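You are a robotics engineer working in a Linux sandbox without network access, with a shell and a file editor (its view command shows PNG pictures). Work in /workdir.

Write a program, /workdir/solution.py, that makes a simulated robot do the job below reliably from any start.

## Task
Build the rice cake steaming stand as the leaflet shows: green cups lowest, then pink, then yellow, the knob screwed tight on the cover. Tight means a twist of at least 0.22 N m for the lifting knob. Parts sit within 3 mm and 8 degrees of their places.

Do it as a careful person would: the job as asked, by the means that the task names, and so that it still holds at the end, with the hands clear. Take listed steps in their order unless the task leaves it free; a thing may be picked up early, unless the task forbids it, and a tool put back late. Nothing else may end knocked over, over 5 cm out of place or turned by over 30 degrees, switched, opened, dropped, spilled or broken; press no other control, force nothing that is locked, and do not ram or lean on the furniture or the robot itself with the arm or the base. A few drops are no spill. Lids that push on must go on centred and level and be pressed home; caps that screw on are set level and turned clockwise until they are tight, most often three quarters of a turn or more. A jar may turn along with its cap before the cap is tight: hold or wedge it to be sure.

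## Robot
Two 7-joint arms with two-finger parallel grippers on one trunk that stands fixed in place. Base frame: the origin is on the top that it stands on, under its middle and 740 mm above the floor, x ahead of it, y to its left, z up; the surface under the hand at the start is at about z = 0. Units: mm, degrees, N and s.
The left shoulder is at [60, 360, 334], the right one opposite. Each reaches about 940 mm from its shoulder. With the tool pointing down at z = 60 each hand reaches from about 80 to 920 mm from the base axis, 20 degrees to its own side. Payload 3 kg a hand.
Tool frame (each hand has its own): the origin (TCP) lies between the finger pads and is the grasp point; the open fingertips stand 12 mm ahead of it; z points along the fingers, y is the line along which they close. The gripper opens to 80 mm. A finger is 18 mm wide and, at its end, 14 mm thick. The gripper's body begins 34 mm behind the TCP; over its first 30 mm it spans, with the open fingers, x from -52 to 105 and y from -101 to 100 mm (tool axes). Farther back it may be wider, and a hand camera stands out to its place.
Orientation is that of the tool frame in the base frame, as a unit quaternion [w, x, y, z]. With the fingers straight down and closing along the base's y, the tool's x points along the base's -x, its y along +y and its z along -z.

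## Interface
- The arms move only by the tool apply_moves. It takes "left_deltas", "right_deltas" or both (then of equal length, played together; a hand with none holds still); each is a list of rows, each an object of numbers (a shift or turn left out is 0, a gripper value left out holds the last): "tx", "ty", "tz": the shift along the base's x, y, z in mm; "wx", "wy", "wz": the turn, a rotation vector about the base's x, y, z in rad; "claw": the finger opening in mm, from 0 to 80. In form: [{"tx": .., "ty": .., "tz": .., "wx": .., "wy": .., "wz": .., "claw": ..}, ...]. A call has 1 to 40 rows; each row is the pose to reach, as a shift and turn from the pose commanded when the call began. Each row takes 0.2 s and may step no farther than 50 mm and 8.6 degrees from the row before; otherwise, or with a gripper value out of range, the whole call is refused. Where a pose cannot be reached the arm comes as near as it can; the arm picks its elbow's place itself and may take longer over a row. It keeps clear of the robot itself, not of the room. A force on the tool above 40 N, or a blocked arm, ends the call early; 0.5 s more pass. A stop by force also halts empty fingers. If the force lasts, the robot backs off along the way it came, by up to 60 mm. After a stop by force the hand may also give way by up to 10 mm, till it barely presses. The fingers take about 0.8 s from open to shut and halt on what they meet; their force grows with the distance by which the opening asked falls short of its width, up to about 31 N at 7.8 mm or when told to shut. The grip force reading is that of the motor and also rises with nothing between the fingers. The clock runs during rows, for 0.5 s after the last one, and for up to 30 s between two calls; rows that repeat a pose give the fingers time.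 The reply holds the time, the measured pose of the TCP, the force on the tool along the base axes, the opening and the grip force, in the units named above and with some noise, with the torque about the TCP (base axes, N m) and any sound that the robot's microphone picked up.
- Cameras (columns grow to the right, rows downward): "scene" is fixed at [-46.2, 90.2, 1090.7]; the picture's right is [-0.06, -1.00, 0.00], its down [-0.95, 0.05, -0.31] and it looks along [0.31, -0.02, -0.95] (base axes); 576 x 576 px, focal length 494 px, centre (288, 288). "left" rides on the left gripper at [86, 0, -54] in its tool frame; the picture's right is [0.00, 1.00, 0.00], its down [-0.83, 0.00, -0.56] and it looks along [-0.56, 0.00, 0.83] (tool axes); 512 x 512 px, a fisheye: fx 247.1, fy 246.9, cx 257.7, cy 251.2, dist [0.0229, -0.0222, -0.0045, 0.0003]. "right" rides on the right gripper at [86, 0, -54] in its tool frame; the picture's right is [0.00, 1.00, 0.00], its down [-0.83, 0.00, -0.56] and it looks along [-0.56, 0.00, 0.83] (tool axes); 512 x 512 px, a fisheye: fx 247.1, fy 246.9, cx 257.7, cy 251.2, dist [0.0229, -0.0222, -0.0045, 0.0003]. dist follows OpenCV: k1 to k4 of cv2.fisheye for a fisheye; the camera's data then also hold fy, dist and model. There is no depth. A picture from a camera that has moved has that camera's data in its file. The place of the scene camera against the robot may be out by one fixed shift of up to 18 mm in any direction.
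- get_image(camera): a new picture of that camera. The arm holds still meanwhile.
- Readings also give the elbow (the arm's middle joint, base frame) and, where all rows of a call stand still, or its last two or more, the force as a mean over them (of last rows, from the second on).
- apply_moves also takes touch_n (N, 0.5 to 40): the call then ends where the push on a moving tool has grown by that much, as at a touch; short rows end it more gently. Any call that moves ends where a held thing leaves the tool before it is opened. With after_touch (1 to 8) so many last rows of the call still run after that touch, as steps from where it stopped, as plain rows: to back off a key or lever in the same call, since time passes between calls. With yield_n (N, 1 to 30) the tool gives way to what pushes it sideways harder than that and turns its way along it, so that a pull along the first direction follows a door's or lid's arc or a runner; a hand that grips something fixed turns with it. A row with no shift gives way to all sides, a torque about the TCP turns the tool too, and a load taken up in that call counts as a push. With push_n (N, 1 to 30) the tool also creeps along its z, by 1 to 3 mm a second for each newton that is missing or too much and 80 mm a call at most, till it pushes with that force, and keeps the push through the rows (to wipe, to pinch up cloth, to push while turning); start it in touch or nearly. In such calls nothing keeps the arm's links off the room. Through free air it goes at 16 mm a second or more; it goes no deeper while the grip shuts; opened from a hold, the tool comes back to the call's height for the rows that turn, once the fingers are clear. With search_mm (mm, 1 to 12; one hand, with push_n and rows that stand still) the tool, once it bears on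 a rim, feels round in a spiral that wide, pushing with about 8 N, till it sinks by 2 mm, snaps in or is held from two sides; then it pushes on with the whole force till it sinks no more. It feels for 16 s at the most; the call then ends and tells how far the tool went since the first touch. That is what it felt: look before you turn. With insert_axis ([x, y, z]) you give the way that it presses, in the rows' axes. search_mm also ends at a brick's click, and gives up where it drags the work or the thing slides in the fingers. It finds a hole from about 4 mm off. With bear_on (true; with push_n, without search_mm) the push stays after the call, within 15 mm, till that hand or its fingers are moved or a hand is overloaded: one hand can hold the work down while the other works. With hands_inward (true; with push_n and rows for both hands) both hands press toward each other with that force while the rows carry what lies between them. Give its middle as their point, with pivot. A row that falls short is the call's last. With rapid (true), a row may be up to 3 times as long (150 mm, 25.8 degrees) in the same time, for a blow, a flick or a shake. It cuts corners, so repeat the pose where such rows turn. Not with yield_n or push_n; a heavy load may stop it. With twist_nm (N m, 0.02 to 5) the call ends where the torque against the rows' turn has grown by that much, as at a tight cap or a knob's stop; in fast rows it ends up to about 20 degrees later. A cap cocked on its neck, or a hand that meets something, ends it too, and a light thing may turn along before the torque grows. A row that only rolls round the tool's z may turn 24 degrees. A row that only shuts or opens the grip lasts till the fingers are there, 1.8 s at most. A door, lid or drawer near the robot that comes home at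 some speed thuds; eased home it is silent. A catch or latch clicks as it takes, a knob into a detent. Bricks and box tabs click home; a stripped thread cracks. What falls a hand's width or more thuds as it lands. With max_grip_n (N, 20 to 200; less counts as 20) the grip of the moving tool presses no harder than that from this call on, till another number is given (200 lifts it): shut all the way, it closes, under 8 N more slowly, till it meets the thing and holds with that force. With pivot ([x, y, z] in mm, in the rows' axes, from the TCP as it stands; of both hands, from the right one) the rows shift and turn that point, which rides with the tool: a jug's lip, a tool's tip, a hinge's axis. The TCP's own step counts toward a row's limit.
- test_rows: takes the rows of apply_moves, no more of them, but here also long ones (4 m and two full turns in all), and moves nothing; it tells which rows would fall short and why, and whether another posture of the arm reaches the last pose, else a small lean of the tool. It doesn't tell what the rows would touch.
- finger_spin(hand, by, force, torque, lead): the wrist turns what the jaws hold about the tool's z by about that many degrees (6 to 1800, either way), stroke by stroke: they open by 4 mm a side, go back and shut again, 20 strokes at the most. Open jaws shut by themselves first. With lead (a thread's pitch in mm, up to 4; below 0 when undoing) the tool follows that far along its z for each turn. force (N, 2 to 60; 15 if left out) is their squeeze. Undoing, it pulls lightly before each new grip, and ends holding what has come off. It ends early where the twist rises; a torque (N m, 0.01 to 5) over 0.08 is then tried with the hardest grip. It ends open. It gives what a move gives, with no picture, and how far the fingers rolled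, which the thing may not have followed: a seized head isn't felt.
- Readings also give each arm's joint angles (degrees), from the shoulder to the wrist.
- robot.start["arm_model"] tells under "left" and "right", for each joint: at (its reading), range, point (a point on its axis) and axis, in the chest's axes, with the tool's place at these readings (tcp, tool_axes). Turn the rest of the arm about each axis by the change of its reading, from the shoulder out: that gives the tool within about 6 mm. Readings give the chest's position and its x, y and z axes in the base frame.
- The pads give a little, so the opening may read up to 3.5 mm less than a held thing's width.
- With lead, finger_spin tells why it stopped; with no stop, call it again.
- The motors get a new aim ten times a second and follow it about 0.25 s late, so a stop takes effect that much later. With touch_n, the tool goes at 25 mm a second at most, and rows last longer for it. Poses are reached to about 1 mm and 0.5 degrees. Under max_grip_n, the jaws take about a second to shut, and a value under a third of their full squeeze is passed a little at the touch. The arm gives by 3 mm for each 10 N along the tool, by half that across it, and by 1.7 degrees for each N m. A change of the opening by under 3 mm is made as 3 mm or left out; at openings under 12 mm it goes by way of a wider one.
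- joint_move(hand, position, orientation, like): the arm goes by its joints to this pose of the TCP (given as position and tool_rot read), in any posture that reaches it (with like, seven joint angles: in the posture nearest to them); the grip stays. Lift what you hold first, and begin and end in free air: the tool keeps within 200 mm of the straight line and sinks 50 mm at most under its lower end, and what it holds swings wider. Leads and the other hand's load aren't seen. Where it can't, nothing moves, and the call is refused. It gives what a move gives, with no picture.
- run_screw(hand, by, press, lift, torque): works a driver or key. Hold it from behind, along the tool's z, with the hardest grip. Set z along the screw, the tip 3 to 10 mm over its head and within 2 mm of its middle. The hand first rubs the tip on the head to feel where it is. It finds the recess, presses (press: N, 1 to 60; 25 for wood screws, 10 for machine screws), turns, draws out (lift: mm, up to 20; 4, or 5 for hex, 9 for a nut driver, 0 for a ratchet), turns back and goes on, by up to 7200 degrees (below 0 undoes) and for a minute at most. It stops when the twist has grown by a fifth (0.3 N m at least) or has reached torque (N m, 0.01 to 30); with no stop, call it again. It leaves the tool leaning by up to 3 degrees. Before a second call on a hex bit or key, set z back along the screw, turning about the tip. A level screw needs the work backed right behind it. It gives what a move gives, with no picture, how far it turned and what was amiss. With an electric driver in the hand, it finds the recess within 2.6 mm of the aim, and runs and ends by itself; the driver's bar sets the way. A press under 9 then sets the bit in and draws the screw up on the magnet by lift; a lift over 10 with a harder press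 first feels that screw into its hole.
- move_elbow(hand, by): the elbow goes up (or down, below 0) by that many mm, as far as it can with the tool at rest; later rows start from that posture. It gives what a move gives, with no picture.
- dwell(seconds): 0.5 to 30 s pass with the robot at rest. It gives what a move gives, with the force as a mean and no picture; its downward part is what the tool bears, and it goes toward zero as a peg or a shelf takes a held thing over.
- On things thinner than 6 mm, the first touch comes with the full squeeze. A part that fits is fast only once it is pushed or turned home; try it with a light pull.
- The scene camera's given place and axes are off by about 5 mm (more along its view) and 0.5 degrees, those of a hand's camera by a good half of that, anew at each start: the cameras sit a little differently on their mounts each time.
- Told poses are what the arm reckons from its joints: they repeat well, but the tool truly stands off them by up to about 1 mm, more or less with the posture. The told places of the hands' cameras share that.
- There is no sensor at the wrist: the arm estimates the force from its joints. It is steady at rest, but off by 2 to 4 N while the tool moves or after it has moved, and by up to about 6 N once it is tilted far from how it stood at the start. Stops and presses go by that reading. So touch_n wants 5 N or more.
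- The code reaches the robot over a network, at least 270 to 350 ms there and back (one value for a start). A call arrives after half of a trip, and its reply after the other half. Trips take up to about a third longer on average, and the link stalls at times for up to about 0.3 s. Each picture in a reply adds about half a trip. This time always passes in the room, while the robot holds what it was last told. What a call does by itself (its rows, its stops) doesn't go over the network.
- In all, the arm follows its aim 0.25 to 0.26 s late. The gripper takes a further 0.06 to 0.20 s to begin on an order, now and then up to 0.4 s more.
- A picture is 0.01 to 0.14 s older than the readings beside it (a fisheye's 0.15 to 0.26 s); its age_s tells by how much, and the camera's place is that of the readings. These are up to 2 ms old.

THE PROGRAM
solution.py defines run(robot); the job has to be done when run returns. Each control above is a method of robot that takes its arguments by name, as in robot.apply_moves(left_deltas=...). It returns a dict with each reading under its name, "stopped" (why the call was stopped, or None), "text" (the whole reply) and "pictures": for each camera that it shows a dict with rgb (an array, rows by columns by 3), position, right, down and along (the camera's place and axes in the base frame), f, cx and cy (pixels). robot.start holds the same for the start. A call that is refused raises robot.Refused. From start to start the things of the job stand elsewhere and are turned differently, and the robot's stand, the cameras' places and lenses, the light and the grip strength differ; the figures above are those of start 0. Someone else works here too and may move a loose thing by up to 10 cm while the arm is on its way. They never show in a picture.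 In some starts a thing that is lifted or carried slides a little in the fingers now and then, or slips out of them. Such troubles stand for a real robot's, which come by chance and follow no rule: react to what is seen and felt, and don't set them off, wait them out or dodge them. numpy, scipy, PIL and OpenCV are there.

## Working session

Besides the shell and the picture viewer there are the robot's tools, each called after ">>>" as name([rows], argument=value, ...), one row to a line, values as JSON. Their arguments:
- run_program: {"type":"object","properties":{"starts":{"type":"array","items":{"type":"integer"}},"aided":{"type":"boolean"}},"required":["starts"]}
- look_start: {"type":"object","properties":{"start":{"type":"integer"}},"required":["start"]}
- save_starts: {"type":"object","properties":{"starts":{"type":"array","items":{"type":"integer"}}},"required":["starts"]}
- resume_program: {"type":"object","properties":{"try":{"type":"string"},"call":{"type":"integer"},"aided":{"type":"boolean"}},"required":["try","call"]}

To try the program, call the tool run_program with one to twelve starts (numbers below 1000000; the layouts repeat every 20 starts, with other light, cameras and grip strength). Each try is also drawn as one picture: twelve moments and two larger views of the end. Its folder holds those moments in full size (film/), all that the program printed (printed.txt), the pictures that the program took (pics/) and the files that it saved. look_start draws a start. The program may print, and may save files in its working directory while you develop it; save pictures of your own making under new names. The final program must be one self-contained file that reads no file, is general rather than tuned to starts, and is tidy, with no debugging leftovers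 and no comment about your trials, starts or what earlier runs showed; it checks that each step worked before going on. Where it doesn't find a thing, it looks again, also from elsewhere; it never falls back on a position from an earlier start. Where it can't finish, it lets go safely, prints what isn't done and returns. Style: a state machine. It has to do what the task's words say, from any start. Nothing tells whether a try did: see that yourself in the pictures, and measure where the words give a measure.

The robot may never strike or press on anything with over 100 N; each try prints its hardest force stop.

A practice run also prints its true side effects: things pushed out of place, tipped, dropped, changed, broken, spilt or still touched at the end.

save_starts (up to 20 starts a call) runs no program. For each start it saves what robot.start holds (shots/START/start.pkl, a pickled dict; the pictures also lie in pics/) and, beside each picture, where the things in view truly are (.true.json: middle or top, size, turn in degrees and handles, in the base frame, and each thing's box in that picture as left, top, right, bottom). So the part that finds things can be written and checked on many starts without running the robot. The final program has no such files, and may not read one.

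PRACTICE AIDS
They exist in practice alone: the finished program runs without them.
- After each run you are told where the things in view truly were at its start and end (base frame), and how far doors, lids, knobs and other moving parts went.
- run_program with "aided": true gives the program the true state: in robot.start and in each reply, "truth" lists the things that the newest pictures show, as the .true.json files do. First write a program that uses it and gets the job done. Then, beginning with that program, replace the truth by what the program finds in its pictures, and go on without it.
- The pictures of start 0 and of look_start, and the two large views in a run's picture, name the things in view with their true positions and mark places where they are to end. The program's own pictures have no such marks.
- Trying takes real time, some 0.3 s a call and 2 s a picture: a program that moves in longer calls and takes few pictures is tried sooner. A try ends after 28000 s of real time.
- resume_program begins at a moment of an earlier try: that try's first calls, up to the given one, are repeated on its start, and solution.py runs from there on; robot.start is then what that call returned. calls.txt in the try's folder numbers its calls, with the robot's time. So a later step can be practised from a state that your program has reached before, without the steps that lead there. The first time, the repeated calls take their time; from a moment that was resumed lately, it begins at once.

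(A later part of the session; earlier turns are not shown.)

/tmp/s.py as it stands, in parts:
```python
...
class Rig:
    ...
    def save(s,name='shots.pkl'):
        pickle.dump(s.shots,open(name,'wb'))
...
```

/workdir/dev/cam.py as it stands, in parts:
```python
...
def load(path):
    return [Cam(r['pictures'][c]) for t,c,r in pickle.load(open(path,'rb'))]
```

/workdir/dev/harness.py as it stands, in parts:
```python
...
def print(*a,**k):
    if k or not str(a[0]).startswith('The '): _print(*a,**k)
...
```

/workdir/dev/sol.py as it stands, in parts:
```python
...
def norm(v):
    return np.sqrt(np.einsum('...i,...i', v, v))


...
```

>>> run_program(starts=[60,61,62,63,64,65,66,67,68,69])

```text
start 60: the program ran to its end; ended at 947 s after 502 calls; force stops 0; side effects: none; picture: runs/043_start60/film.png
truly, at the start (base frame, mm): steaming tier middle [237.0, 472.0, 36.0], turned 118.0 degrees; green cake cup middle [378.0, -92.0, 29.0], turned -105.0 degrees; green cake cup middle [300.0, -92.0, 29.0], turned -91.0 degrees; green cake cup middle [373.0, -264.0, 29.0], turned -146.0 degrees; green cake cup middle [300.0, -22.0, 29.0], turned -12.0 degrees; steaming tier middle [514.0, 481.0, 36.0], turned 32.0 degrees; pink cake cup middle [455.0, -35.0, 29.0], turned -90.0 degrees; pink cake cup middle [187.0, 44.0, 15.0], turned -175.0 degrees; pink cake cup middle [474.0, -97.0, 29.0], turned 84.0 degrees; pink cake cup middle [459.0, -344.0, 15.0], turned 64.0 degrees; steaming tier middle [295.0, 268.0, 36.0], turned -90.0 degrees; yellow cake cup middle [222.0, -109.0, 29.0], turned 70.0 degrees; yellow cake cup middle [465.0, -223.0, 29.0], turned -60.0 degrees; yellow cake cup middle [381.0, -20.0, 29.0], turned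 43.0 degrees; yellow cake cup middle [370.0, -191.0, 29.0], turned -90.0 degrees; drip cover middle [552.0, 220.0, 23.0], turned -30.0 degrees
truly, at the end (base frame, mm): steaming tier middle [306.0, 100.0, 146.0], turned -90.0 degrees; green cake cup middle [272.0, 66.0, 42.0], turned -154.0 degrees; green cake cup middle [341.0, 134.0, 42.0], turned -17.0 degrees; green cake cup middle [340.0, 65.0, 42.0], turned -150.0 degrees; green cake cup middle [273.0, 135.0, 42.0], turned 145.0 degrees; steaming tier middle [305.0, 100.0, 102.0], turned 0.0 degrees; pink cake cup middle [272.0, 135.0, 86.0], turned 48.0 degrees; pink cake cup middle [339.0, 66.0, 86.0], turned -139.0 degrees; pink cake cup middle [270.0, 66.0, 86.0], turned 0.0 degrees; steaming tier middle [306.0, 100.0, 58.0], turned -91.0 degrees; yellow cake cup middle [341.0, 67.0, 130.0], turned -44.0 degrees; yellow cake cup middle [271.0, 65.0, 130.0], turned 125.0 degrees; drip cover middle [306.0, 100.0, 179.0], turned -90.0 degrees; lifting knob middle [305.0, 100.0, 203.0], turned 126.0 degrees; snake plant middle [610.0, -640.0, 250.0], turned -60.0 degrees
The tier is in place.
The green cup is in place.
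The green cup is in place.
The green cup is in place.
The green cup is in place.
Setback: something slipped out of the left hand.
The tier is in place.
The pink cup is in place.
The pink cup is in place.
The pink cup is in place.
The pink cup is in place.
The tier is in place.
Setback: something slipped out of the right hand.
The yellow cup is in place.
The yellow cup is in place.
The yellow cup is in place.
The yellow cup is in place.
The cover is in place.
The knob is in place.
The knob is tight: it bore 0.51 N m.

start 61: the program ran to its end; ended at 957 s after 497 calls; force stops 0; side effects: none; picture: runs/043_start61/film.png
truly, at the start (base frame, mm): steaming tier middle [251.0, 447.0, 36.0], turned 29.0 degrees; green cake cup middle [505.0, -399.0, 15.0], turned -160.0 degrees; green cake cup middle [323.0, -135.0, 29.0], turned 143.0 degrees; green cake cup middle [496.0, -257.0, 29.0], turned -154.0 degrees; green cake cup middle [233.0, -354.0, 29.0], turned -146.0 degrees; steaming tier middle [495.0, 458.0, 36.0], turned 155.0 degrees; pink cake cup middle [430.0, -55.0, 29.0], turned -16.0 degrees; pink cake cup middle [189.0, -104.0, 15.0], turned -15.0 degrees; pink cake cup middle [373.0, -412.0, 15.0], turned -173.0 degrees; pink cake cup middle [455.0, -163.0, 29.0], turned -90.0 degrees; steaming tier middle [295.0, 218.0, 36.0], turned -90.0 degrees; yellow cake cup middle [245.0, -271.0, 29.0], turned -165.0 degrees; yellow cake cup middle [385.0, -298.0, 29.0], turned -46.0 degrees; yellow cake cup middle [503.0, -73.0, 29.0], turned -101.0 degrees; yellow cake cup middle [346.0, -224.0, 29.0], turned -73.0 degrees; drip cover middle [494.0, 221.0, 25.0], turned -113.0 degrees
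truly, at the end (base frame, mm): steaming tier middle [306.0, 48.0, 146.0], turned 178.0 degrees; green cake cup middle [341.0, 80.0, 42.0], turned 19.0 degrees; steaming tier middle [306.0, 47.0, 102.0], turned 88.0 degrees; pink cake cup middle [342.0, 80.0, 86.0], turned 7.0 degrees; steaming tier middle [305.0, 48.0, 58.0], turned -92.0 degrees; yellow cake cup middle [341.0, 81.0, 130.0], turned -69.0 degrees; drip cover middle [306.0, 48.0, 179.0], turned -93.0 degrees; lifting knob middle [306.0, 48.0, 203.0], turned -53.0 degrees; snake plant middle [610.0, -690.0, 250.0], turned -60.0 degrees
The tier is in place.
The green cup is in place.
The green cup is in place.
The green cup is in place.
The green cup is in place.
The tier is in place.
The pink cup is in place.
The pink cup is in place.
The pink cup is in place.
The pink cup is in place.
The tier is in place.
The yellow cup is in place.
The yellow cup is in place.
The yellow cup is in place.
The yellow cup is in place.
The cover is in place.
The knob is in place.
The knob is tight: it bore 0.33 N m.

start 62: the program ran to its end; ended at 1013 s after 504 calls; force stops 0; side effects: none; picture: runs/043_start62/film.png
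truly, at the start (base frame, mm): steaming tier middle [243.0, 320.0, 36.0], turned 79.0 degrees; green cake cup middle [391.0, -211.0, 29.0], turned 97.0 degrees; green cake cup middle [191.0, -107.0, 15.0], turned -162.0 degrees; green cake cup middle [459.0, -487.0, 16.0], turned 7.0 degrees; green cake cup middle [209.0, -480.0, 16.0], turned -69.0 degrees; steaming tier middle [533.0, 352.0, 36.0], turned 127.0 degrees; pink cake cup middle [510.0, -292.0, 29.0], turned 11.0 degrees; pink cake cup middle [266.0, -194.0, 29.0], turned 144.0 degrees; pink cake cup middle [362.0, -446.0, 29.0], turned 51.0 degrees; pink cake cup middle [454.0, -119.0, 29.0], turned -163.0 degrees; steaming tier middle [295.0, 118.0, 36.0], turned -90.0 degrees; yellow cake cup middle [293.0, -278.0, 29.0], turned -147.0 degrees; yellow cake cup middle [460.0, -395.0, 29.0], turned -75.0 degrees; yellow cake cup middle [442.0, -327.0, 29.0], turned -66.0 degrees; yellow cake cup middle [341.0, -355.0, 29.0], turned -159.0 degrees; drip cover middle [504.0, 116.0, 25.0], turned 89.0 degrees
truly, at the end (base frame, mm): steaming tier middle [308.0, -49.0, 146.0], turned 87.0 degrees; green cake cup middle [276.0, -14.0, 42.0], turned -11.0 degrees; steaming tier middle [309.0, -49.0, 102.0], turned 87.0 degrees; pink cake cup middle [276.0, -13.0, 86.0], turned -13.0 degrees; steaming tier middle [309.0, -49.0, 58.0], turned -93.0 degrees; yellow cake cup middle [276.0, -14.0, 130.0], turned -136.0 degrees; drip cover middle [308.0, -49.0, 179.0], turned 86.0 degrees; lifting knob middle [308.0, -50.0, 203.0], turned 122.0 degrees; glazed planter middle [620.0, 700.0, 85.0], turned -90.0 degrees
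The tier is in place.
The green cup is in place.
The green cup is in place.
The green cup is in place.
The green cup is in place.
The tier is in place.
The pink cup is in place.
The pink cup is in place.
The pink cup is in place.
The pink cup is in place.
The tier is in place.
The yellow cup is in place.
The yellow cup is in place.
The yellow cup is in place.
The yellow cup is in place.
The cover is in place.
The knob is in place.
The knob is tight: it bore 0.34 N m.

start 63: the program ran to its end; ended at 1156 s after 574 calls; force stops 0; side effects: none; picture: runs/043_start63/film.png
truly, at the start (base frame, mm): steaming tier middle [279.0, 385.0, 36.0], turned -176.0 degrees; green cake cup middle [370.0, -163.0, 29.0], turned -90.0 degrees; green cake cup middle [232.0, -67.0, 29.0], turned -88.0 degrees; green cake cup middle [509.0, -251.0, 29.0], turned 90.0 degrees; green cake cup middle [197.0, -279.0, 16.0], turned 41.0 degrees; steaming tier middle [464.0, 348.0, 36.0], turned 84.0 degrees; pink cake cup middle [455.0, -85.0, 29.0], turned -90.0 degrees; pink cake cup middle [198.0, -186.0, 16.0], turned 170.0 degrees; pink cake cup middle [409.0, -403.0, 15.0], turned -84.0 degrees; pink cake cup middle [431.0, -163.0, 29.0], turned -94.0 degrees; steaming tier middle [295.0, 218.0, 36.0], turned -90.0 degrees; yellow cake cup middle [200.0, -354.0, 19.0], turned -17.0 degrees; yellow cake cup middle [479.0, -308.0, 29.0], turned -173.0 degrees; yellow cake cup middle [370.0, -85.0, 29.0], turned -90.0 degrees; yellow cake cup middle [372.0, -278.0, 29.0], turned 71.0 degrees; drip cover middle [503.0, 174.0, 25.0], turned 6.0 degrees
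truly, at the end (base frame, mm): steaming tier middle [306.0, 48.0, 146.0], turned 1.0 degrees; green cake cup middle [339.0, 82.0, 42.0], turned -16.0 degrees; green cake cup middle [271.0, 82.0, 42.0], turned -9.0 degrees; steaming tier middle [306.0, 48.0, 102.0], turned 1.0 degrees; pink cake cup middle [271.0, 80.0, 86.0], turned 58.0 degrees; pink cake cup middle [339.0, 82.0, 86.0], turned -97.0 degrees; steaming tier middle [305.0, 48.0, 58.0], turned -90.0 degrees; yellow cake cup middle [272.0, 81.0, 130.0], turned 41.0 degrees; yellow cake cup middle [340.0, 81.0, 130.0], turned 84.0 degrees; drip cover middle [306.0, 48.0, 179.0], turned 0.0 degrees; lifting knob middle [306.0, 49.0, 203.0], turned -78.0 degrees; snake plant middle [610.0, -690.0, 250.0], turned -60.0 degrees
Setback: the board is not in sight.
The tier is in place.
The green cup is in place.
The green cup is in place.
The green cup is in place.
The green cup is in place.
The tier is in place.
The pink cup is in place.
The pink cup is in place.
The pink cup is in place.
The pink cup is in place.
The tier is in place.
The yellow cup is in place.
The yellow cup is in place.
The yellow cup is in place.
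Setback: the yellow cup is not where it was.
The yellow cup is in place.
The cover is in place.
The knob is in place.
The knob is tight: it bore 0.55 N m.

start 64: the program ran to its end; ended at 1076 s after 535 calls; force stops 0; side effects: none; picture: runs/043_start64/film.png
truly, at the start (base frame, mm): steaming tier middle [250.0, 441.0, 36.0], turned -49.0 degrees; green cake cup middle [392.0, -146.0, 29.0], turned -123.0 degrees; green cake cup middle [193.0, -58.0, 19.0], turned -48.0 degrees; green cake cup middle [503.0, -387.0, 16.0], turned 82.0 degrees; green cake cup middle [197.0, -272.0, 16.0], turned -109.0 degrees; steaming tier middle [544.0, 407.0, 35.0], turned 13.0 degrees; pink cake cup middle [395.0, -389.0, 16.0], turned -165.0 degrees; pink cake cup middle [273.0, -288.0, 29.0], turned 11.0 degrees; pink cake cup middle [390.0, -68.0, 29.0], turned 174.0 degrees; pink cake cup middle [455.0, -163.0, 29.0], turned -90.0 degrees; steaming tier middle [223.0, 202.0, 36.0], turned 3.0 degrees; yellow cake cup middle [235.0, -388.0, 19.0], turned 105.0 degrees; yellow cake cup middle [455.0, -319.0, 29.0], turned -90.0 degrees; yellow cake cup middle [514.0, -129.0, 29.0], turned 91.0 degrees; yellow cake cup middle [370.0, -241.0, 29.0], turned -90.0 degrees; drip cover middle [492.0, 189.0, 25.0], turned 173.0 degrees
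truly, at the end (base frame, mm): steaming tier middle [306.0, 51.0, 146.0], turned 89.0 degrees; green cake cup middle [339.0, 18.0, 42.0], turned 1.0 degrees; green cake cup middle [271.0, 18.0, 42.0], turned 123.0 degrees; steaming tier middle [307.0, 51.0, 102.0], turned -2.0 degrees; pink cake cup middle [271.0, 18.0, 86.0], turned -175.0 degrees; pink cake cup middle [339.0, 17.0, 86.0], turned -147.0 degrees; pink cake cup middle [341.0, 84.0, 86.0], turned -107.0 degrees; steaming tier middle [306.0, 52.0, 58.0], turned -1.0 degrees; yellow cake cup middle [339.0, 17.0, 130.0], turned -123.0 degrees; yellow cake cup middle [272.0, 19.0, 130.0], turned -168.0 degrees; drip cover middle [307.0, 52.0, 179.0], turned 178.0 degrees; lifting knob middle [306.0, 52.0, 203.0], turned 111.0 degrees; snake plant middle [610.0, -690.0, 250.0], turned -60.0 degrees
The tier is in place.
The green cup is in place.
The green cup is in place.
The green cup is in place.
The green cup is in place.
The tier is in place.
The pink cup is in place.
The pink cup is in place.
The pink cup is in place.
The pink cup is in place.
The tier is in place.
The yellow cup is in place.
The yellow cup is in place.
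The yellow cup is in place.
The yellow cup is in place.
The cover is in place.
The knob is in place.
The knob is tight: it bore 0.36 N m.

start 65: the program ran to its end; ended at 1281 s after 654 calls; force stops 0; side effects: none; picture: runs/043_start65/film.png
truly, at the start (base frame, mm): steaming tier middle [210.0, 239.0, 35.0], turned -155.0 degrees; green cake cup middle [350.0, -276.0, 29.0], turned 5.0 degrees; green cake cup middle [198.0, -173.0, 16.0], turned 45.0 degrees; green cake cup middle [356.0, -606.0, 15.0], turned -70.0 degrees; green cake cup middle [182.0, -275.0, 21.0], turned 88.0 degrees; steaming tier middle [453.0, 280.0, 35.0], turned -87.0 degrees; pink cake cup middle [455.0, -285.0, 29.0], turned -90.0 degrees; pink cake cup middle [294.0, -507.0, 29.0], turned 141.0 degrees; pink cake cup middle [415.0, -370.0, 29.0], turned 85.0 degrees; pink cake cup middle [499.0, -357.0, 29.0], turned 46.0 degrees; steaming tier middle [265.0, 34.0, 36.0], turned 179.0 degrees; yellow cake cup middle [192.0, -490.0, 19.0], turned 141.0 degrees; yellow cake cup middle [494.0, -454.0, 29.0], turned -154.0 degrees; yellow cake cup middle [471.0, -561.0, 29.0], turned -115.0 degrees; yellow cake cup middle [347.0, -426.0, 29.0], turned -10.0 degrees; drip cover middle [527.0, 27.0, 25.0], turned 180.0 degrees
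truly, at the end (base frame, mm): steaming tier middle [306.0, -150.0, 146.0], turned 180.0 degrees; green cake cup middle [271.0, -184.0, 42.0], turned -105.0 degrees; green cake cup middle [339.0, -183.0, 42.0], turned 48.0 degrees; green cake cup middle [271.0, -116.0, 42.0], turned 108.0 degrees; steaming tier middle [306.0, -151.0, 102.0], turned 180.0 degrees; pink cake cup middle [272.0, -184.0, 86.0], turned 2.0 degrees; pink cake cup middle [271.0, -116.0, 86.0], turned 70.0 degrees; pink cake cup middle [339.0, -186.0, 86.0], turned -140.0 degrees; steaming tier middle [305.0, -150.0, 58.0], turned 180.0 degrees; yellow cake cup middle [339.0, -184.0, 130.0], turned -72.0 degrees; yellow cake cup middle [271.0, -115.0, 130.0], turned -119.0 degrees; yellow cake cup middle [272.0, -184.0, 130.0], turned -175.0 degrees; drip cover middle [306.0, -150.0, 179.0], turned -180.0 degrees; lifting knob middle [305.0, -150.0, 203.0], turned 114.0 degrees; glazed planter middle [620.0, 600.0, 85.0], turned -90.0 degrees
Setback: something slipped out of the left hand.
Setback: the tier is not where it was.
The tier is in place.
The green cup is in place.
The green cup is in place.
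The green cup is in place.
Setback: the green cup is not where it was.
The green cup is in place.
The tier is in place.
Setback: something slipped out of the left hand.
The pink cup is in place.
The pink cup is in place.
The pink cup is in place.
The pink cup is in place.
The tier is in place.
The yellow cup is in place.
The yellow cup is in place.
The yellow cup is in place.
The yellow cup is in place.
The cover is in place.
The knob is in place.
The knob is tight: it bore 0.34 N m.

start 66: the program ran to its end; ended at 1059 s after 548 calls; force stops 0; side effects: none; picture: runs/043_start66/film.png
truly, at the start (base frame, mm): steaming tier middle [278.0, 452.0, 36.0], turned 86.0 degrees; green cake cup middle [475.0, 37.0, 29.0], turned 160.0 degrees; green cake cup middle [198.0, 19.0, 16.0], turned -124.0 degrees; green cake cup middle [502.0, -194.0, 29.0], turned -169.0 degrees; green cake cup middle [219.0, -257.0, 29.0], turned 101.0 degrees; steaming tier middle [528.0, 458.0, 36.0], turned 107.0 degrees; pink cake cup middle [434.0, -52.0, 29.0], turned -178.0 degrees; pink cake cup middle [307.0, -169.0, 29.0], turned 78.0 degrees; pink cake cup middle [370.0, -269.0, 29.0], turned -90.0 degrees; pink cake cup middle [404.0, -367.0, 15.0], turned -122.0 degrees; steaming tier middle [218.0, 270.0, 36.0], turned -99.0 degrees; yellow cake cup middle [238.0, -53.0, 29.0], turned 2.0 degrees; yellow cake cup middle [502.0, -309.0, 29.0], turned 30.0 degrees; yellow cake cup middle [350.0, -35.0, 29.0], turned 150.0 degrees; yellow cake cup middle [370.0, -191.0, 29.0], turned -90.0 degrees; drip cover middle [496.0, 273.0, 25.0], turned 178.0 degrees
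truly, at the end (base frame, mm): steaming tier middle [305.0, 100.0, 146.0], turned -90.0 degrees; green cake cup middle [272.0, 66.0, 42.0], turned 120.0 degrees; green cake cup middle [340.0, 66.0, 42.0], turned -33.0 degrees; steaming tier middle [305.0, 100.0, 58.0], turned 92.0 degrees; pink cake cup middle [271.0, 65.0, 86.0], turned -73.0 degrees; pink cake cup middle [340.0, 133.0, 86.0], turned -166.0 degrees; pink cake cup middle [339.0, 66.0, 86.0], turned -150.0 degrees; steaming tier middle [305.0, 100.0, 102.0], turned 180.0 degrees; yellow cake cup middle [339.0, 133.0, 130.0], turned 97.0 degrees; yellow cake cup middle [338.0, 65.0, 130.0], turned -154.0 degrees; yellow cake cup middle [270.0, 65.0, 130.0], turned 145.0 degrees; drip cover middle [305.0, 100.0, 179.0], turned -180.0 degrees; lifting knob middle [305.0, 100.0, 203.0], turned 156.0 degrees; snake plant middle [610.0, -640.0, 250.0], turned -60.0 degrees
The tier is in place.
The green cup is in place.
The green cup is in place.
The green cup is in place.
The green cup is in place.
The tier is in place.
The pink cup is in place.
The pink cup is in place.
The pink cup is in place.
The pink cup is in place.
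The tier is in place.
The yellow cup is in place.
The yellow cup is in place.
The yellow cup is in place.
The yellow cup is in place.
The cover is in place.
The knob is in place.
The knob is tight: it bore 0.28 N m.

start 67: the program ran to its end; ended at 1024 s after 511 calls; force stops 0; side effects: none; picture: runs/043_start67/film.png
truly, at the start (base frame, mm): steaming tier middle [204.0, 608.0, 34.0], turned -116.0 degrees; green cake cup middle [429.0, 26.0, 29.0], turned 47.0 degrees; green cake cup middle [187.0, 179.0, 15.0], turned 155.0 degrees; green cake cup middle [370.0, -185.0, 19.0], turned 120.0 degrees; green cake cup middle [283.0, -189.0, 20.0], turned -180.0 degrees; steaming tier middle [529.0, 596.0, 36.0], turned -12.0 degrees; pink cake cup middle [373.0, 134.0, 29.0], turned 37.0 degrees; pink cake cup middle [198.0, -150.0, 16.0], turned -156.0 degrees; pink cake cup middle [474.0, -197.0, 15.0], turned 10.0 degrees; pink cake cup middle [460.0, 96.0, 29.0], turned 86.0 degrees; steaming tier middle [295.0, 418.0, 36.0], turned -90.0 degrees; yellow cake cup middle [232.0, 28.0, 29.0], turned -96.0 degrees; yellow cake cup middle [435.0, -60.0, 29.0], turned -104.0 degrees; yellow cake cup middle [457.0, 187.0, 29.0], turned 56.0 degrees; yellow cake cup middle [370.0, -41.0, 29.0], turned -90.0 degrees; drip cover middle [457.0, 418.0, 25.0], turned -90.0 degrees
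truly, at the end (base frame, mm): steaming tier middle [306.0, 250.0, 102.0], turned 180.0 degrees; green cake cup middle [273.0, 216.0, 42.0], turned -109.0 degrees; green cake cup middle [341.0, 217.0, 42.0], turned -21.0 degrees; steaming tier middle [306.0, 250.0, 58.0], turned -90.0 degrees; pink cake cup middle [340.0, 217.0, 86.0], turned 150.0 degrees; pink cake cup middle [272.0, 215.0, 86.0], turned 11.0 degrees; steaming tier middle [306.0, 250.0, 146.0], turned 90.0 degrees; yellow cake cup middle [273.0, 216.0, 130.0], turned 146.0 degrees; yellow cake cup middle [341.0, 217.0, 130.0], turned -118.0 degrees; drip cover middle [306.0, 250.0, 179.0], turned 179.0 degrees; lifting knob middle [306.0, 250.0, 203.0], turned -173.0 degrees; snake plant middle [610.0, -490.0, 250.0], turned -60.0 degrees
The tier is in place.
The green cup is in place.
The green cup is in place.
The green cup is in place.
The green cup is in place.
The tier is in place.
The pink cup is in place.
The pink cup is in place.
The pink cup is in place.
The pink cup is in place.
The tier is in place.
The yellow cup is in place.
The yellow cup is in place.
The yellow cup is in place.
The yellow cup is in place.
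The cover is in place.
The knob is in place.
The knob is tight: it bore 0.42 N m.

start 68: the program ran to its end; ended at 916 s after 481 calls; force stops 0; side effects: none; picture: runs/043_start68/film.png
truly, at the start (base frame, mm): steaming tier middle [295.0, 287.0, 36.0], turned -90.0 degrees; green cake cup middle [467.0, -507.0, 15.0], turned -29.0 degrees; green cake cup middle [228.0, -176.0, 29.0], turned 12.0 degrees; green cake cup middle [455.0, -341.0, 29.0], turned -90.0 degrees; green cake cup middle [308.0, -400.0, 29.0], turned -123.0 degrees; steaming tier middle [546.0, 272.0, 34.0], turned 171.0 degrees; pink cake cup middle [464.0, -163.0, 29.0], turned -45.0 degrees; pink cake cup middle [192.0, -400.0, 15.0], turned -17.0 degrees; pink cake cup middle [380.0, -458.0, 29.0], turned 38.0 degrees; pink cake cup middle [488.0, -255.0, 29.0], turned -122.0 degrees; steaming tier middle [295.0, 118.0, 36.0], turned -90.0 degrees; yellow cake cup middle [250.0, -330.0, 29.0], turned 108.0 degrees; yellow cake cup middle [389.0, -378.0, 29.0], turned 36.0 degrees; yellow cake cup middle [348.0, -208.0, 29.0], turned -179.0 degrees; yellow cake cup middle [386.0, -289.0, 29.0], turned 96.0 degrees; drip cover middle [517.0, 90.0, 25.0], turned -86.0 degrees
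truly, at the end (base frame, mm): steaming tier middle [305.0, -49.0, 146.0], turned -91.0 degrees; steaming tier middle [306.0, -48.0, 102.0], turned 89.0 degrees; steaming tier middle [306.0, -48.0, 58.0], turned -90.0 degrees; drip cover middle [305.0, -49.0, 179.0], turned -91.0 degrees; lifting knob middle [305.0, -48.0, 203.0], turned 91.0 degrees
The tier is in place.
The green cup is in place.
The green cup is in place.
The green cup is in place.
The green cup is in place.
The tier is in place.
The pink cup is in place.
The pink cup is in place.
The pink cup is in place.
The pink cup is in place.
Setback: something slipped out of the right hand.
The tier is in place.
The yellow cup is in place.
The yellow cup is in place.
The yellow cup is in place.
The yellow cup is in place.
The cover is in place.
The knob is in place.
The knob is tight: it bore 0.49 N m.

start 69: the program ran to its end; ended at 1209 s after 599 calls; force stops 0; side effects: none; picture: runs/043_start69/film.png
truly, at the start (base frame, mm): steaming tier middle [233.0, 343.0, 36.0], turned 70.0 degrees; green cake cup middle [396.0, -493.0, 15.0], turned -50.0 degrees; green cake cup middle [199.0, -189.0, 19.0], turned -112.0 degrees; green cake cup middle [462.0, -307.0, 29.0], turned 127.0 degrees; green cake cup middle [223.0, -433.0, 29.0], turned -25.0 degrees; steaming tier middle [457.0, 287.0, 36.0], turned -90.0 degrees; pink cake cup middle [485.0, -163.0, 29.0], turned 57.0 degrees; pink cake cup middle [196.0, -265.0, 19.0], turned -6.0 degrees; pink cake cup middle [370.0, -419.0, 29.0], turned -90.0 degrees; pink cake cup middle [383.0, -252.0, 29.0], turned -20.0 degrees; steaming tier middle [295.0, 118.0, 36.0], turned -90.0 degrees; yellow cake cup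 middle [304.0, -277.0, 29.0], turned 159.0 degrees; yellow cake cup middle [487.0, -462.0, 29.0], turned 167.0 degrees; yellow cake cup middle [387.0, -154.0, 29.0], turned -99.0 degrees; yellow cake cup middle [385.0, -329.0, 29.0], turned 57.0 degrees; drip cover middle [551.0, 69.0, 23.0], turned -30.0 degrees
truly, at the end (base frame, mm): steaming tier middle [306.0, -49.0, 146.0], turned 90.0 degrees; green cake cup middle [271.0, -13.0, 42.0], turned -48.0 degrees; steaming tier middle [305.0, -49.0, 102.0], turned -91.0 degrees; pink cake cup middle [273.0, -14.0, 86.0], turned -125.0 degrees; steaming tier middle [306.0, -49.0, 58.0], turned -91.0 degrees; yellow cake cup middle [339.0, -82.0, 130.0], turned 63.0 degrees; yellow cake cup middle [341.0, -14.0, 130.0], turned 88.0 degrees; yellow cake cup middle [272.0, -84.0, 130.0], turned 166.0 degrees; yellow cake cup middle [272.0, -14.0, 130.0], turned 96.0 degrees; drip cover middle [306.0, -49.0, 179.0], turned 0.0 degrees; lifting knob middle [305.0, -49.0, 203.0], turned 175.0 degrees
The tier is in place.
The green cup is in place.
The green cup is in place.
The green cup is in place.
The green cup is in place.
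The tier is in place.
The pink cup is in place.
The pink cup is in place.
Setback: something slipped out of the left hand.
The pink cup is in place.
Setback: the pink cup is not where it was.
The pink cup is in place.
The tier is in place.
The yellow cup is in place.
The yellow cup is in place.
The yellow cup is in place.
The yellow cup is in place.
The cover is in place.
The knob is in place.
The knob is tight: it bore 0.37 N m.
```

```bash
cd /workdir/runs; ls 043_start68 043_start68/film; ls 043_start68/pics | tail -6; tail -12 043_start68/calls.txt | cut -c1-220; cmp 043_start68/solution.py /workdir/solution.py && echo same; PYTHONPATH=$PYTHONPATH python3 - <<'EOF'
from PIL import Image, ImageDraw
import glob
W=Image.new('RGB',(5*384,2*384))
for i,s in enumerate(range(60,70)):
    f=sorted(glob.glob(f'/workdir/runs/043_start{s}/pics/*.png'))[-1]
    im=Image.open(f).convert('RGB').crop((96,96,416,416)).resize((384,384),Image.LANCZOS)
    ImageDraw.Draw(im).text((5,5),str(s),fill=(255,255,0))
    W.paste(im,(i%5*384,i//5*384))
W.save('/tmp/end_views.png')
EOF
```

```text
043_start68:
calls.txt
film
film.png
pics
printed.txt
solution.py

043_start68/film:
00_0s.png
01_39s.png
02_62s.png
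03_108s.png
04_159s.png
05_223s.png
06_283s.png
07_395s.png
08_547s.png
09_715s.png
10_794s.png
11_916s.png
464_right.json
464_right.png
468_right.json
468_right.png
531_right.json
531_right.png
469 893.3 s apply_moves
470 897.3 s apply_moves
471 899.5 s apply_moves
472 901.2 s apply_moves
473 902.4 s apply_moves
474 903.4 s apply_moves
475 906.1 s joint_move
476 908.5 s joint_move
477 908.8 s get_image
478 911.2 s joint_move
479 913.4 s joint_move
480 916.2 s joint_move
same
```

View /tmp/end_views.png

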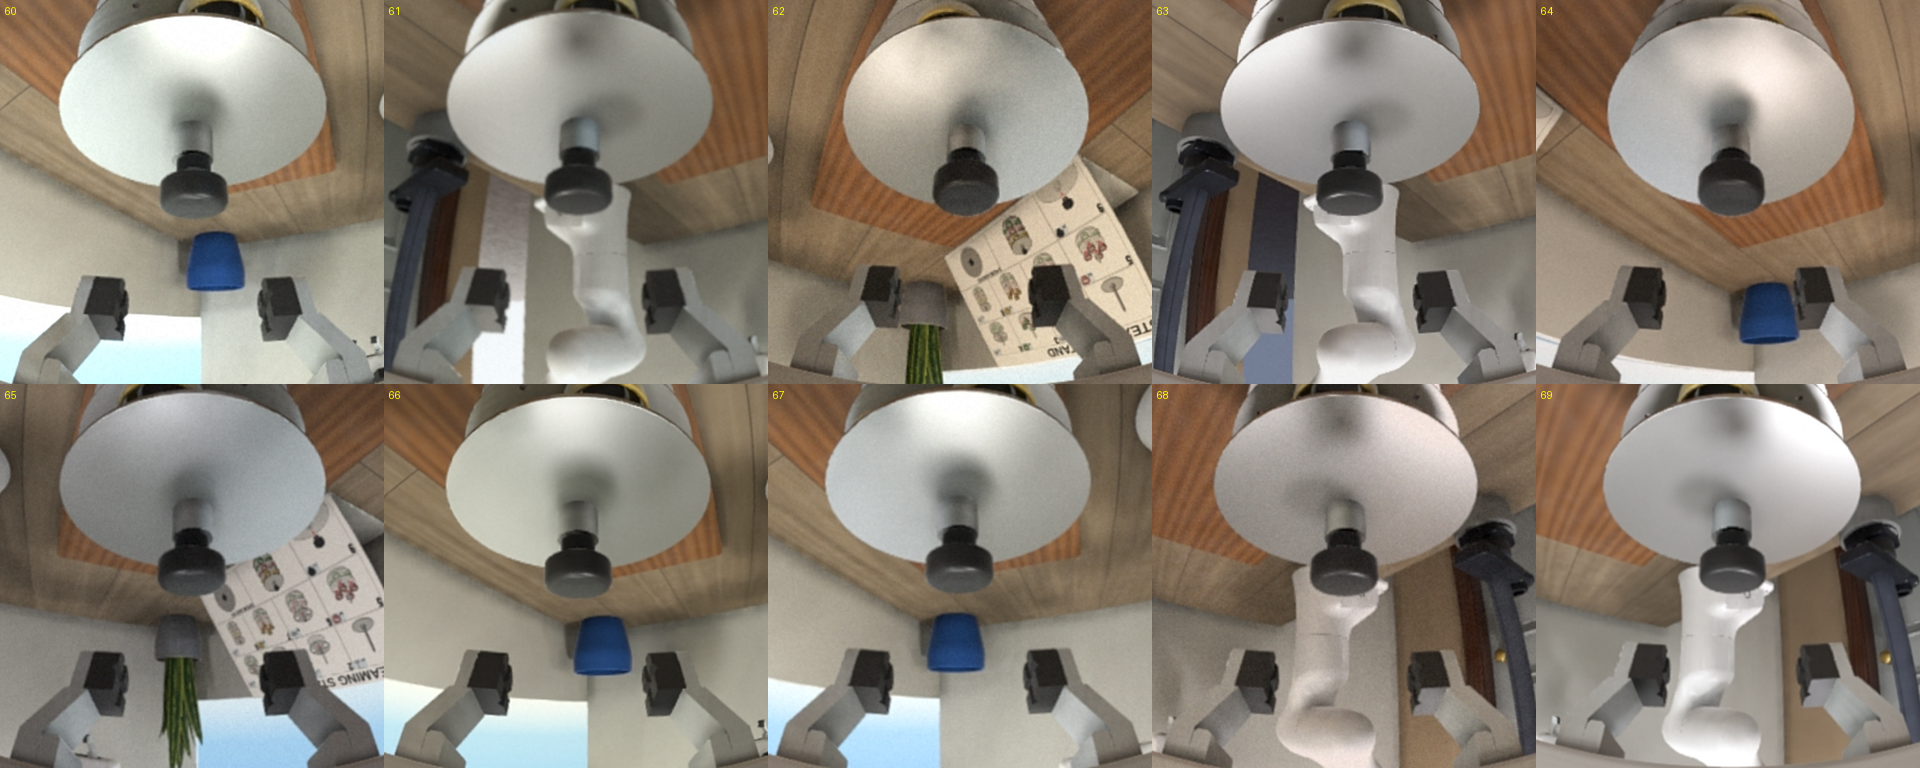

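View /workdir/runs/043_start68/film.png

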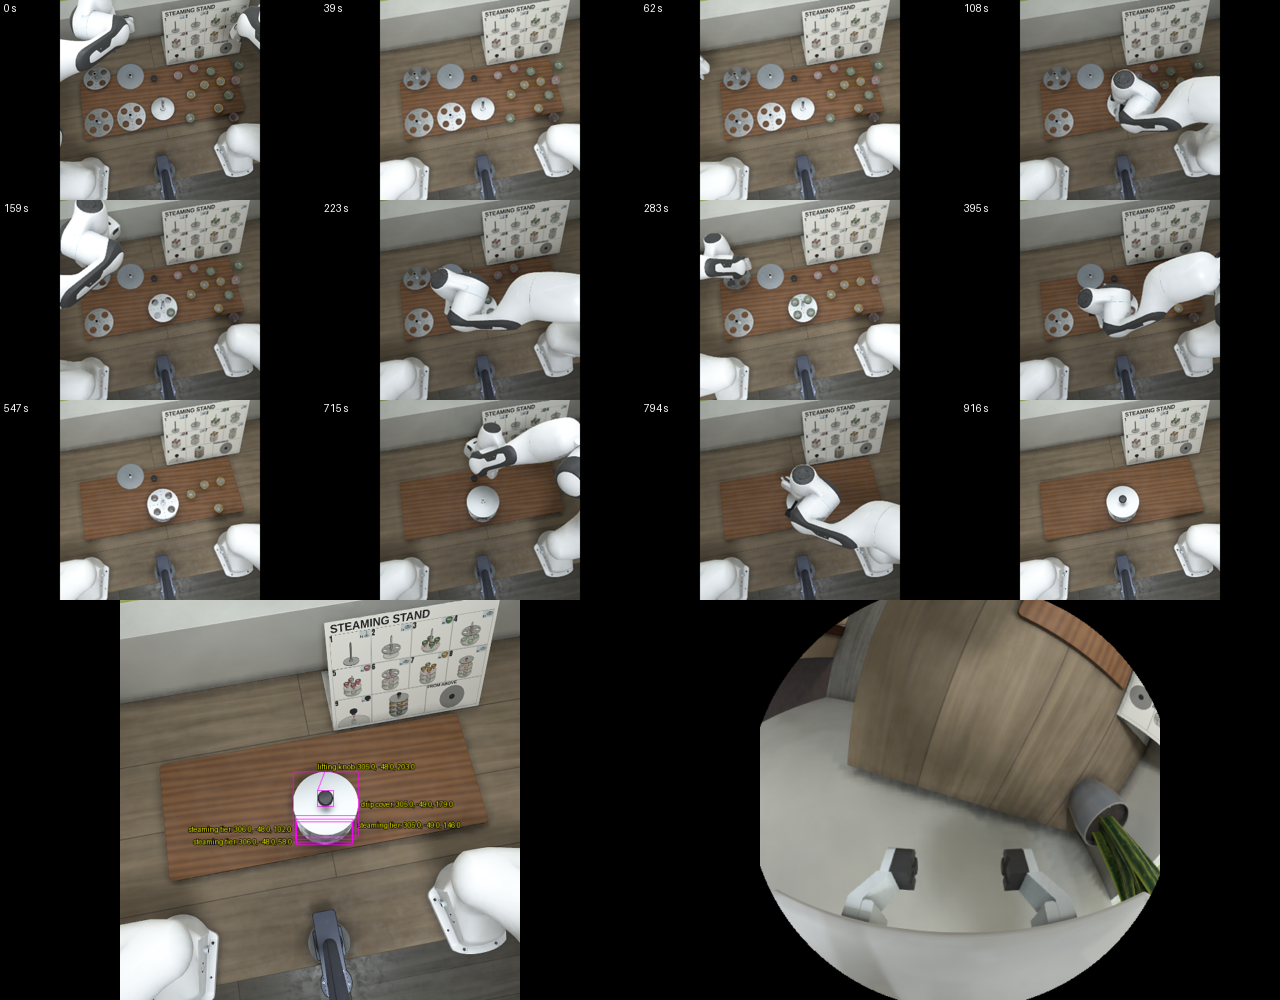

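```bash
cat > /workdir/dev/tiers.py <<'EOF'
import sys,glob,json,numpy as np
from PIL import Image, ImageDraw
Y={0:100,1:50,2:-50,3:50,4:50,5:-147,6:100,7:250,8:-50,9:-50,10:-50,11:50,12:-50,13:50,14:0,15:50,16:150,17:-50,18:50,19:-50}
runs=sorted(glob.glob(f'/workdir/runs/{sys.argv[1]}_start*'))
S=200; W=Image.new('RGB',(len(runs)*S,3*S))
for i,r in enumerate(runs):
    s=int(r.split('start')[-1])
    for k,z in enumerate((56.7,100.7,144.7)):
        spot=np.array([306,Y[s%20],z]); best=None
        for f in sorted(glob.glob(r+'/pics/*.json'),key=lambda f:int(f.split('/')[-1].split('_')[0])):
            if 'true' in f or 'scene' in f: continue
            j=json.load(open(f)); p=np.array(j['position']); a=np.array(j['along']); d=spot-p
            if np.linalg.norm(d-(d@a)*a)<14 and abs(np.linalg.norm(d)-max(200,260-z))<12: best=f
        if best:
            im=Image.open(best[:-4]+'png').convert('RGB').crop((151,146,361,356)).resize((S,S),Image.LANCZOS)
            ImageDraw.Draw(im).text((3,3),f'{s} {best.split("/")[-1][:-5]}',fill=(255,255,0)); W.paste(im,(i*S,k*S))
W.save('/tmp/tier_views.png')
EOF
python3 /workdir/dev/tiers.py 043
python3 - <<'EOF'
import numpy as np
# end truth as told: stand centre (mean of plates), yaw (mean of plates mod 90), cups in view
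T={60:([(306,100),(305,100),(306,100),(306,100)],[-90,0,-91,-90],[(272,66),(341,134),(340,65),(273,135),(272,135),(339,66),(270,66),(341,67),(271,65)]),
61:([(306,48),(306,47),(305,48),(306,48)],[178,88,-92,-93],[(341,80),(342,80),(341,81)]),
62:([(308,-49),(309,-49),(309,-49),(308,-49)],[87,87,-93,86],[(276,-14),(276,-13),(276,-14)]),
63:([(306,48),(306,48),(305,48),(306,48)],[1,1,-90,0],[(339,82),(271,82),(271,80),(339,82),(272,81),(340,81)]),
64:([(306,51),(307,51),(306,52),(307,52)],[89,-2,-1,178],[(339,18),(271,18),(271,18),(339,17),(341,84),(339,17),(272,19)]),
65:([(306,-150),(306,-151),(305,-150),(306,-150)],[180,180,180,-180],[(271,-184),(339,-183),(271,-116),(272,-184),(271,-116),(339,-186),(339,-184),(271,-115),(272,-184)]),
66:([(305,100)]*4,[-90,92,180,-180],[(272,66),(340,66),(271,65),(340,133),(339,66),(339,133),(338,65),(270,65)]),
67:([(306,250)]*4,[180,-90,90,179],[(273,216),(341,217),(340,217),(272,215),(273,216),(341,217)]),
69:([(306,-49),(305,-49),(306,-49),(306,-49)],[90,-91,-91,0],[(271,-13),(273,-14),(339,-82),(341,-14),(272,-84),(272,-14)])}
for s,(c,y,cups) in T.items():
    c=np.mean(c,0); y=(np.array(y)+45)%90-45; a=np.radians(y.mean()+45+90*np.arange(4)); seats=c+48*np.c_[np.cos(a),np.sin(a)]
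    print(s,'centre',c,'yaw',y.mean(),'plate spread',np.ptp(y),'worst cup %.1f of %d'%(max(np.linalg.norm(seats-p,axis=1).min() for p in cups),len(cups)))
EOF
```

```text
60 centre [305.75 100.  ] yaw -0.25 plate spread 1 worst cup 1.8 of 9
61 centre [305.75  47.75] yaw -2.25 plate spread 1 worst cup 1.1 of 3
62 centre [308.5 -49. ] yaw -3.25 plate spread 1 worst cup 1.0 of 3
63 centre [305.75  48.  ] yaw 0.5 plate spread 1 worst cup 1.7 of 6
64 centre [306.5  51.5] yaw -1.5 plate spread 1 worst cup 1.4 of 7
65 centre [ 305.75 -150.25] yaw 0.0 plate spread 0 worst cup 1.9 of 9
66 centre [305. 100.] yaw 0.5 plate spread 2 worst cup 1.8 of 8
67 centre [306. 250.] yaw -0.25 plate spread 1 worst cup 1.6 of 6
69 centre [305.75 -49.  ] yaw -0.5 plate spread 1 worst cup 2.1 of 6
```

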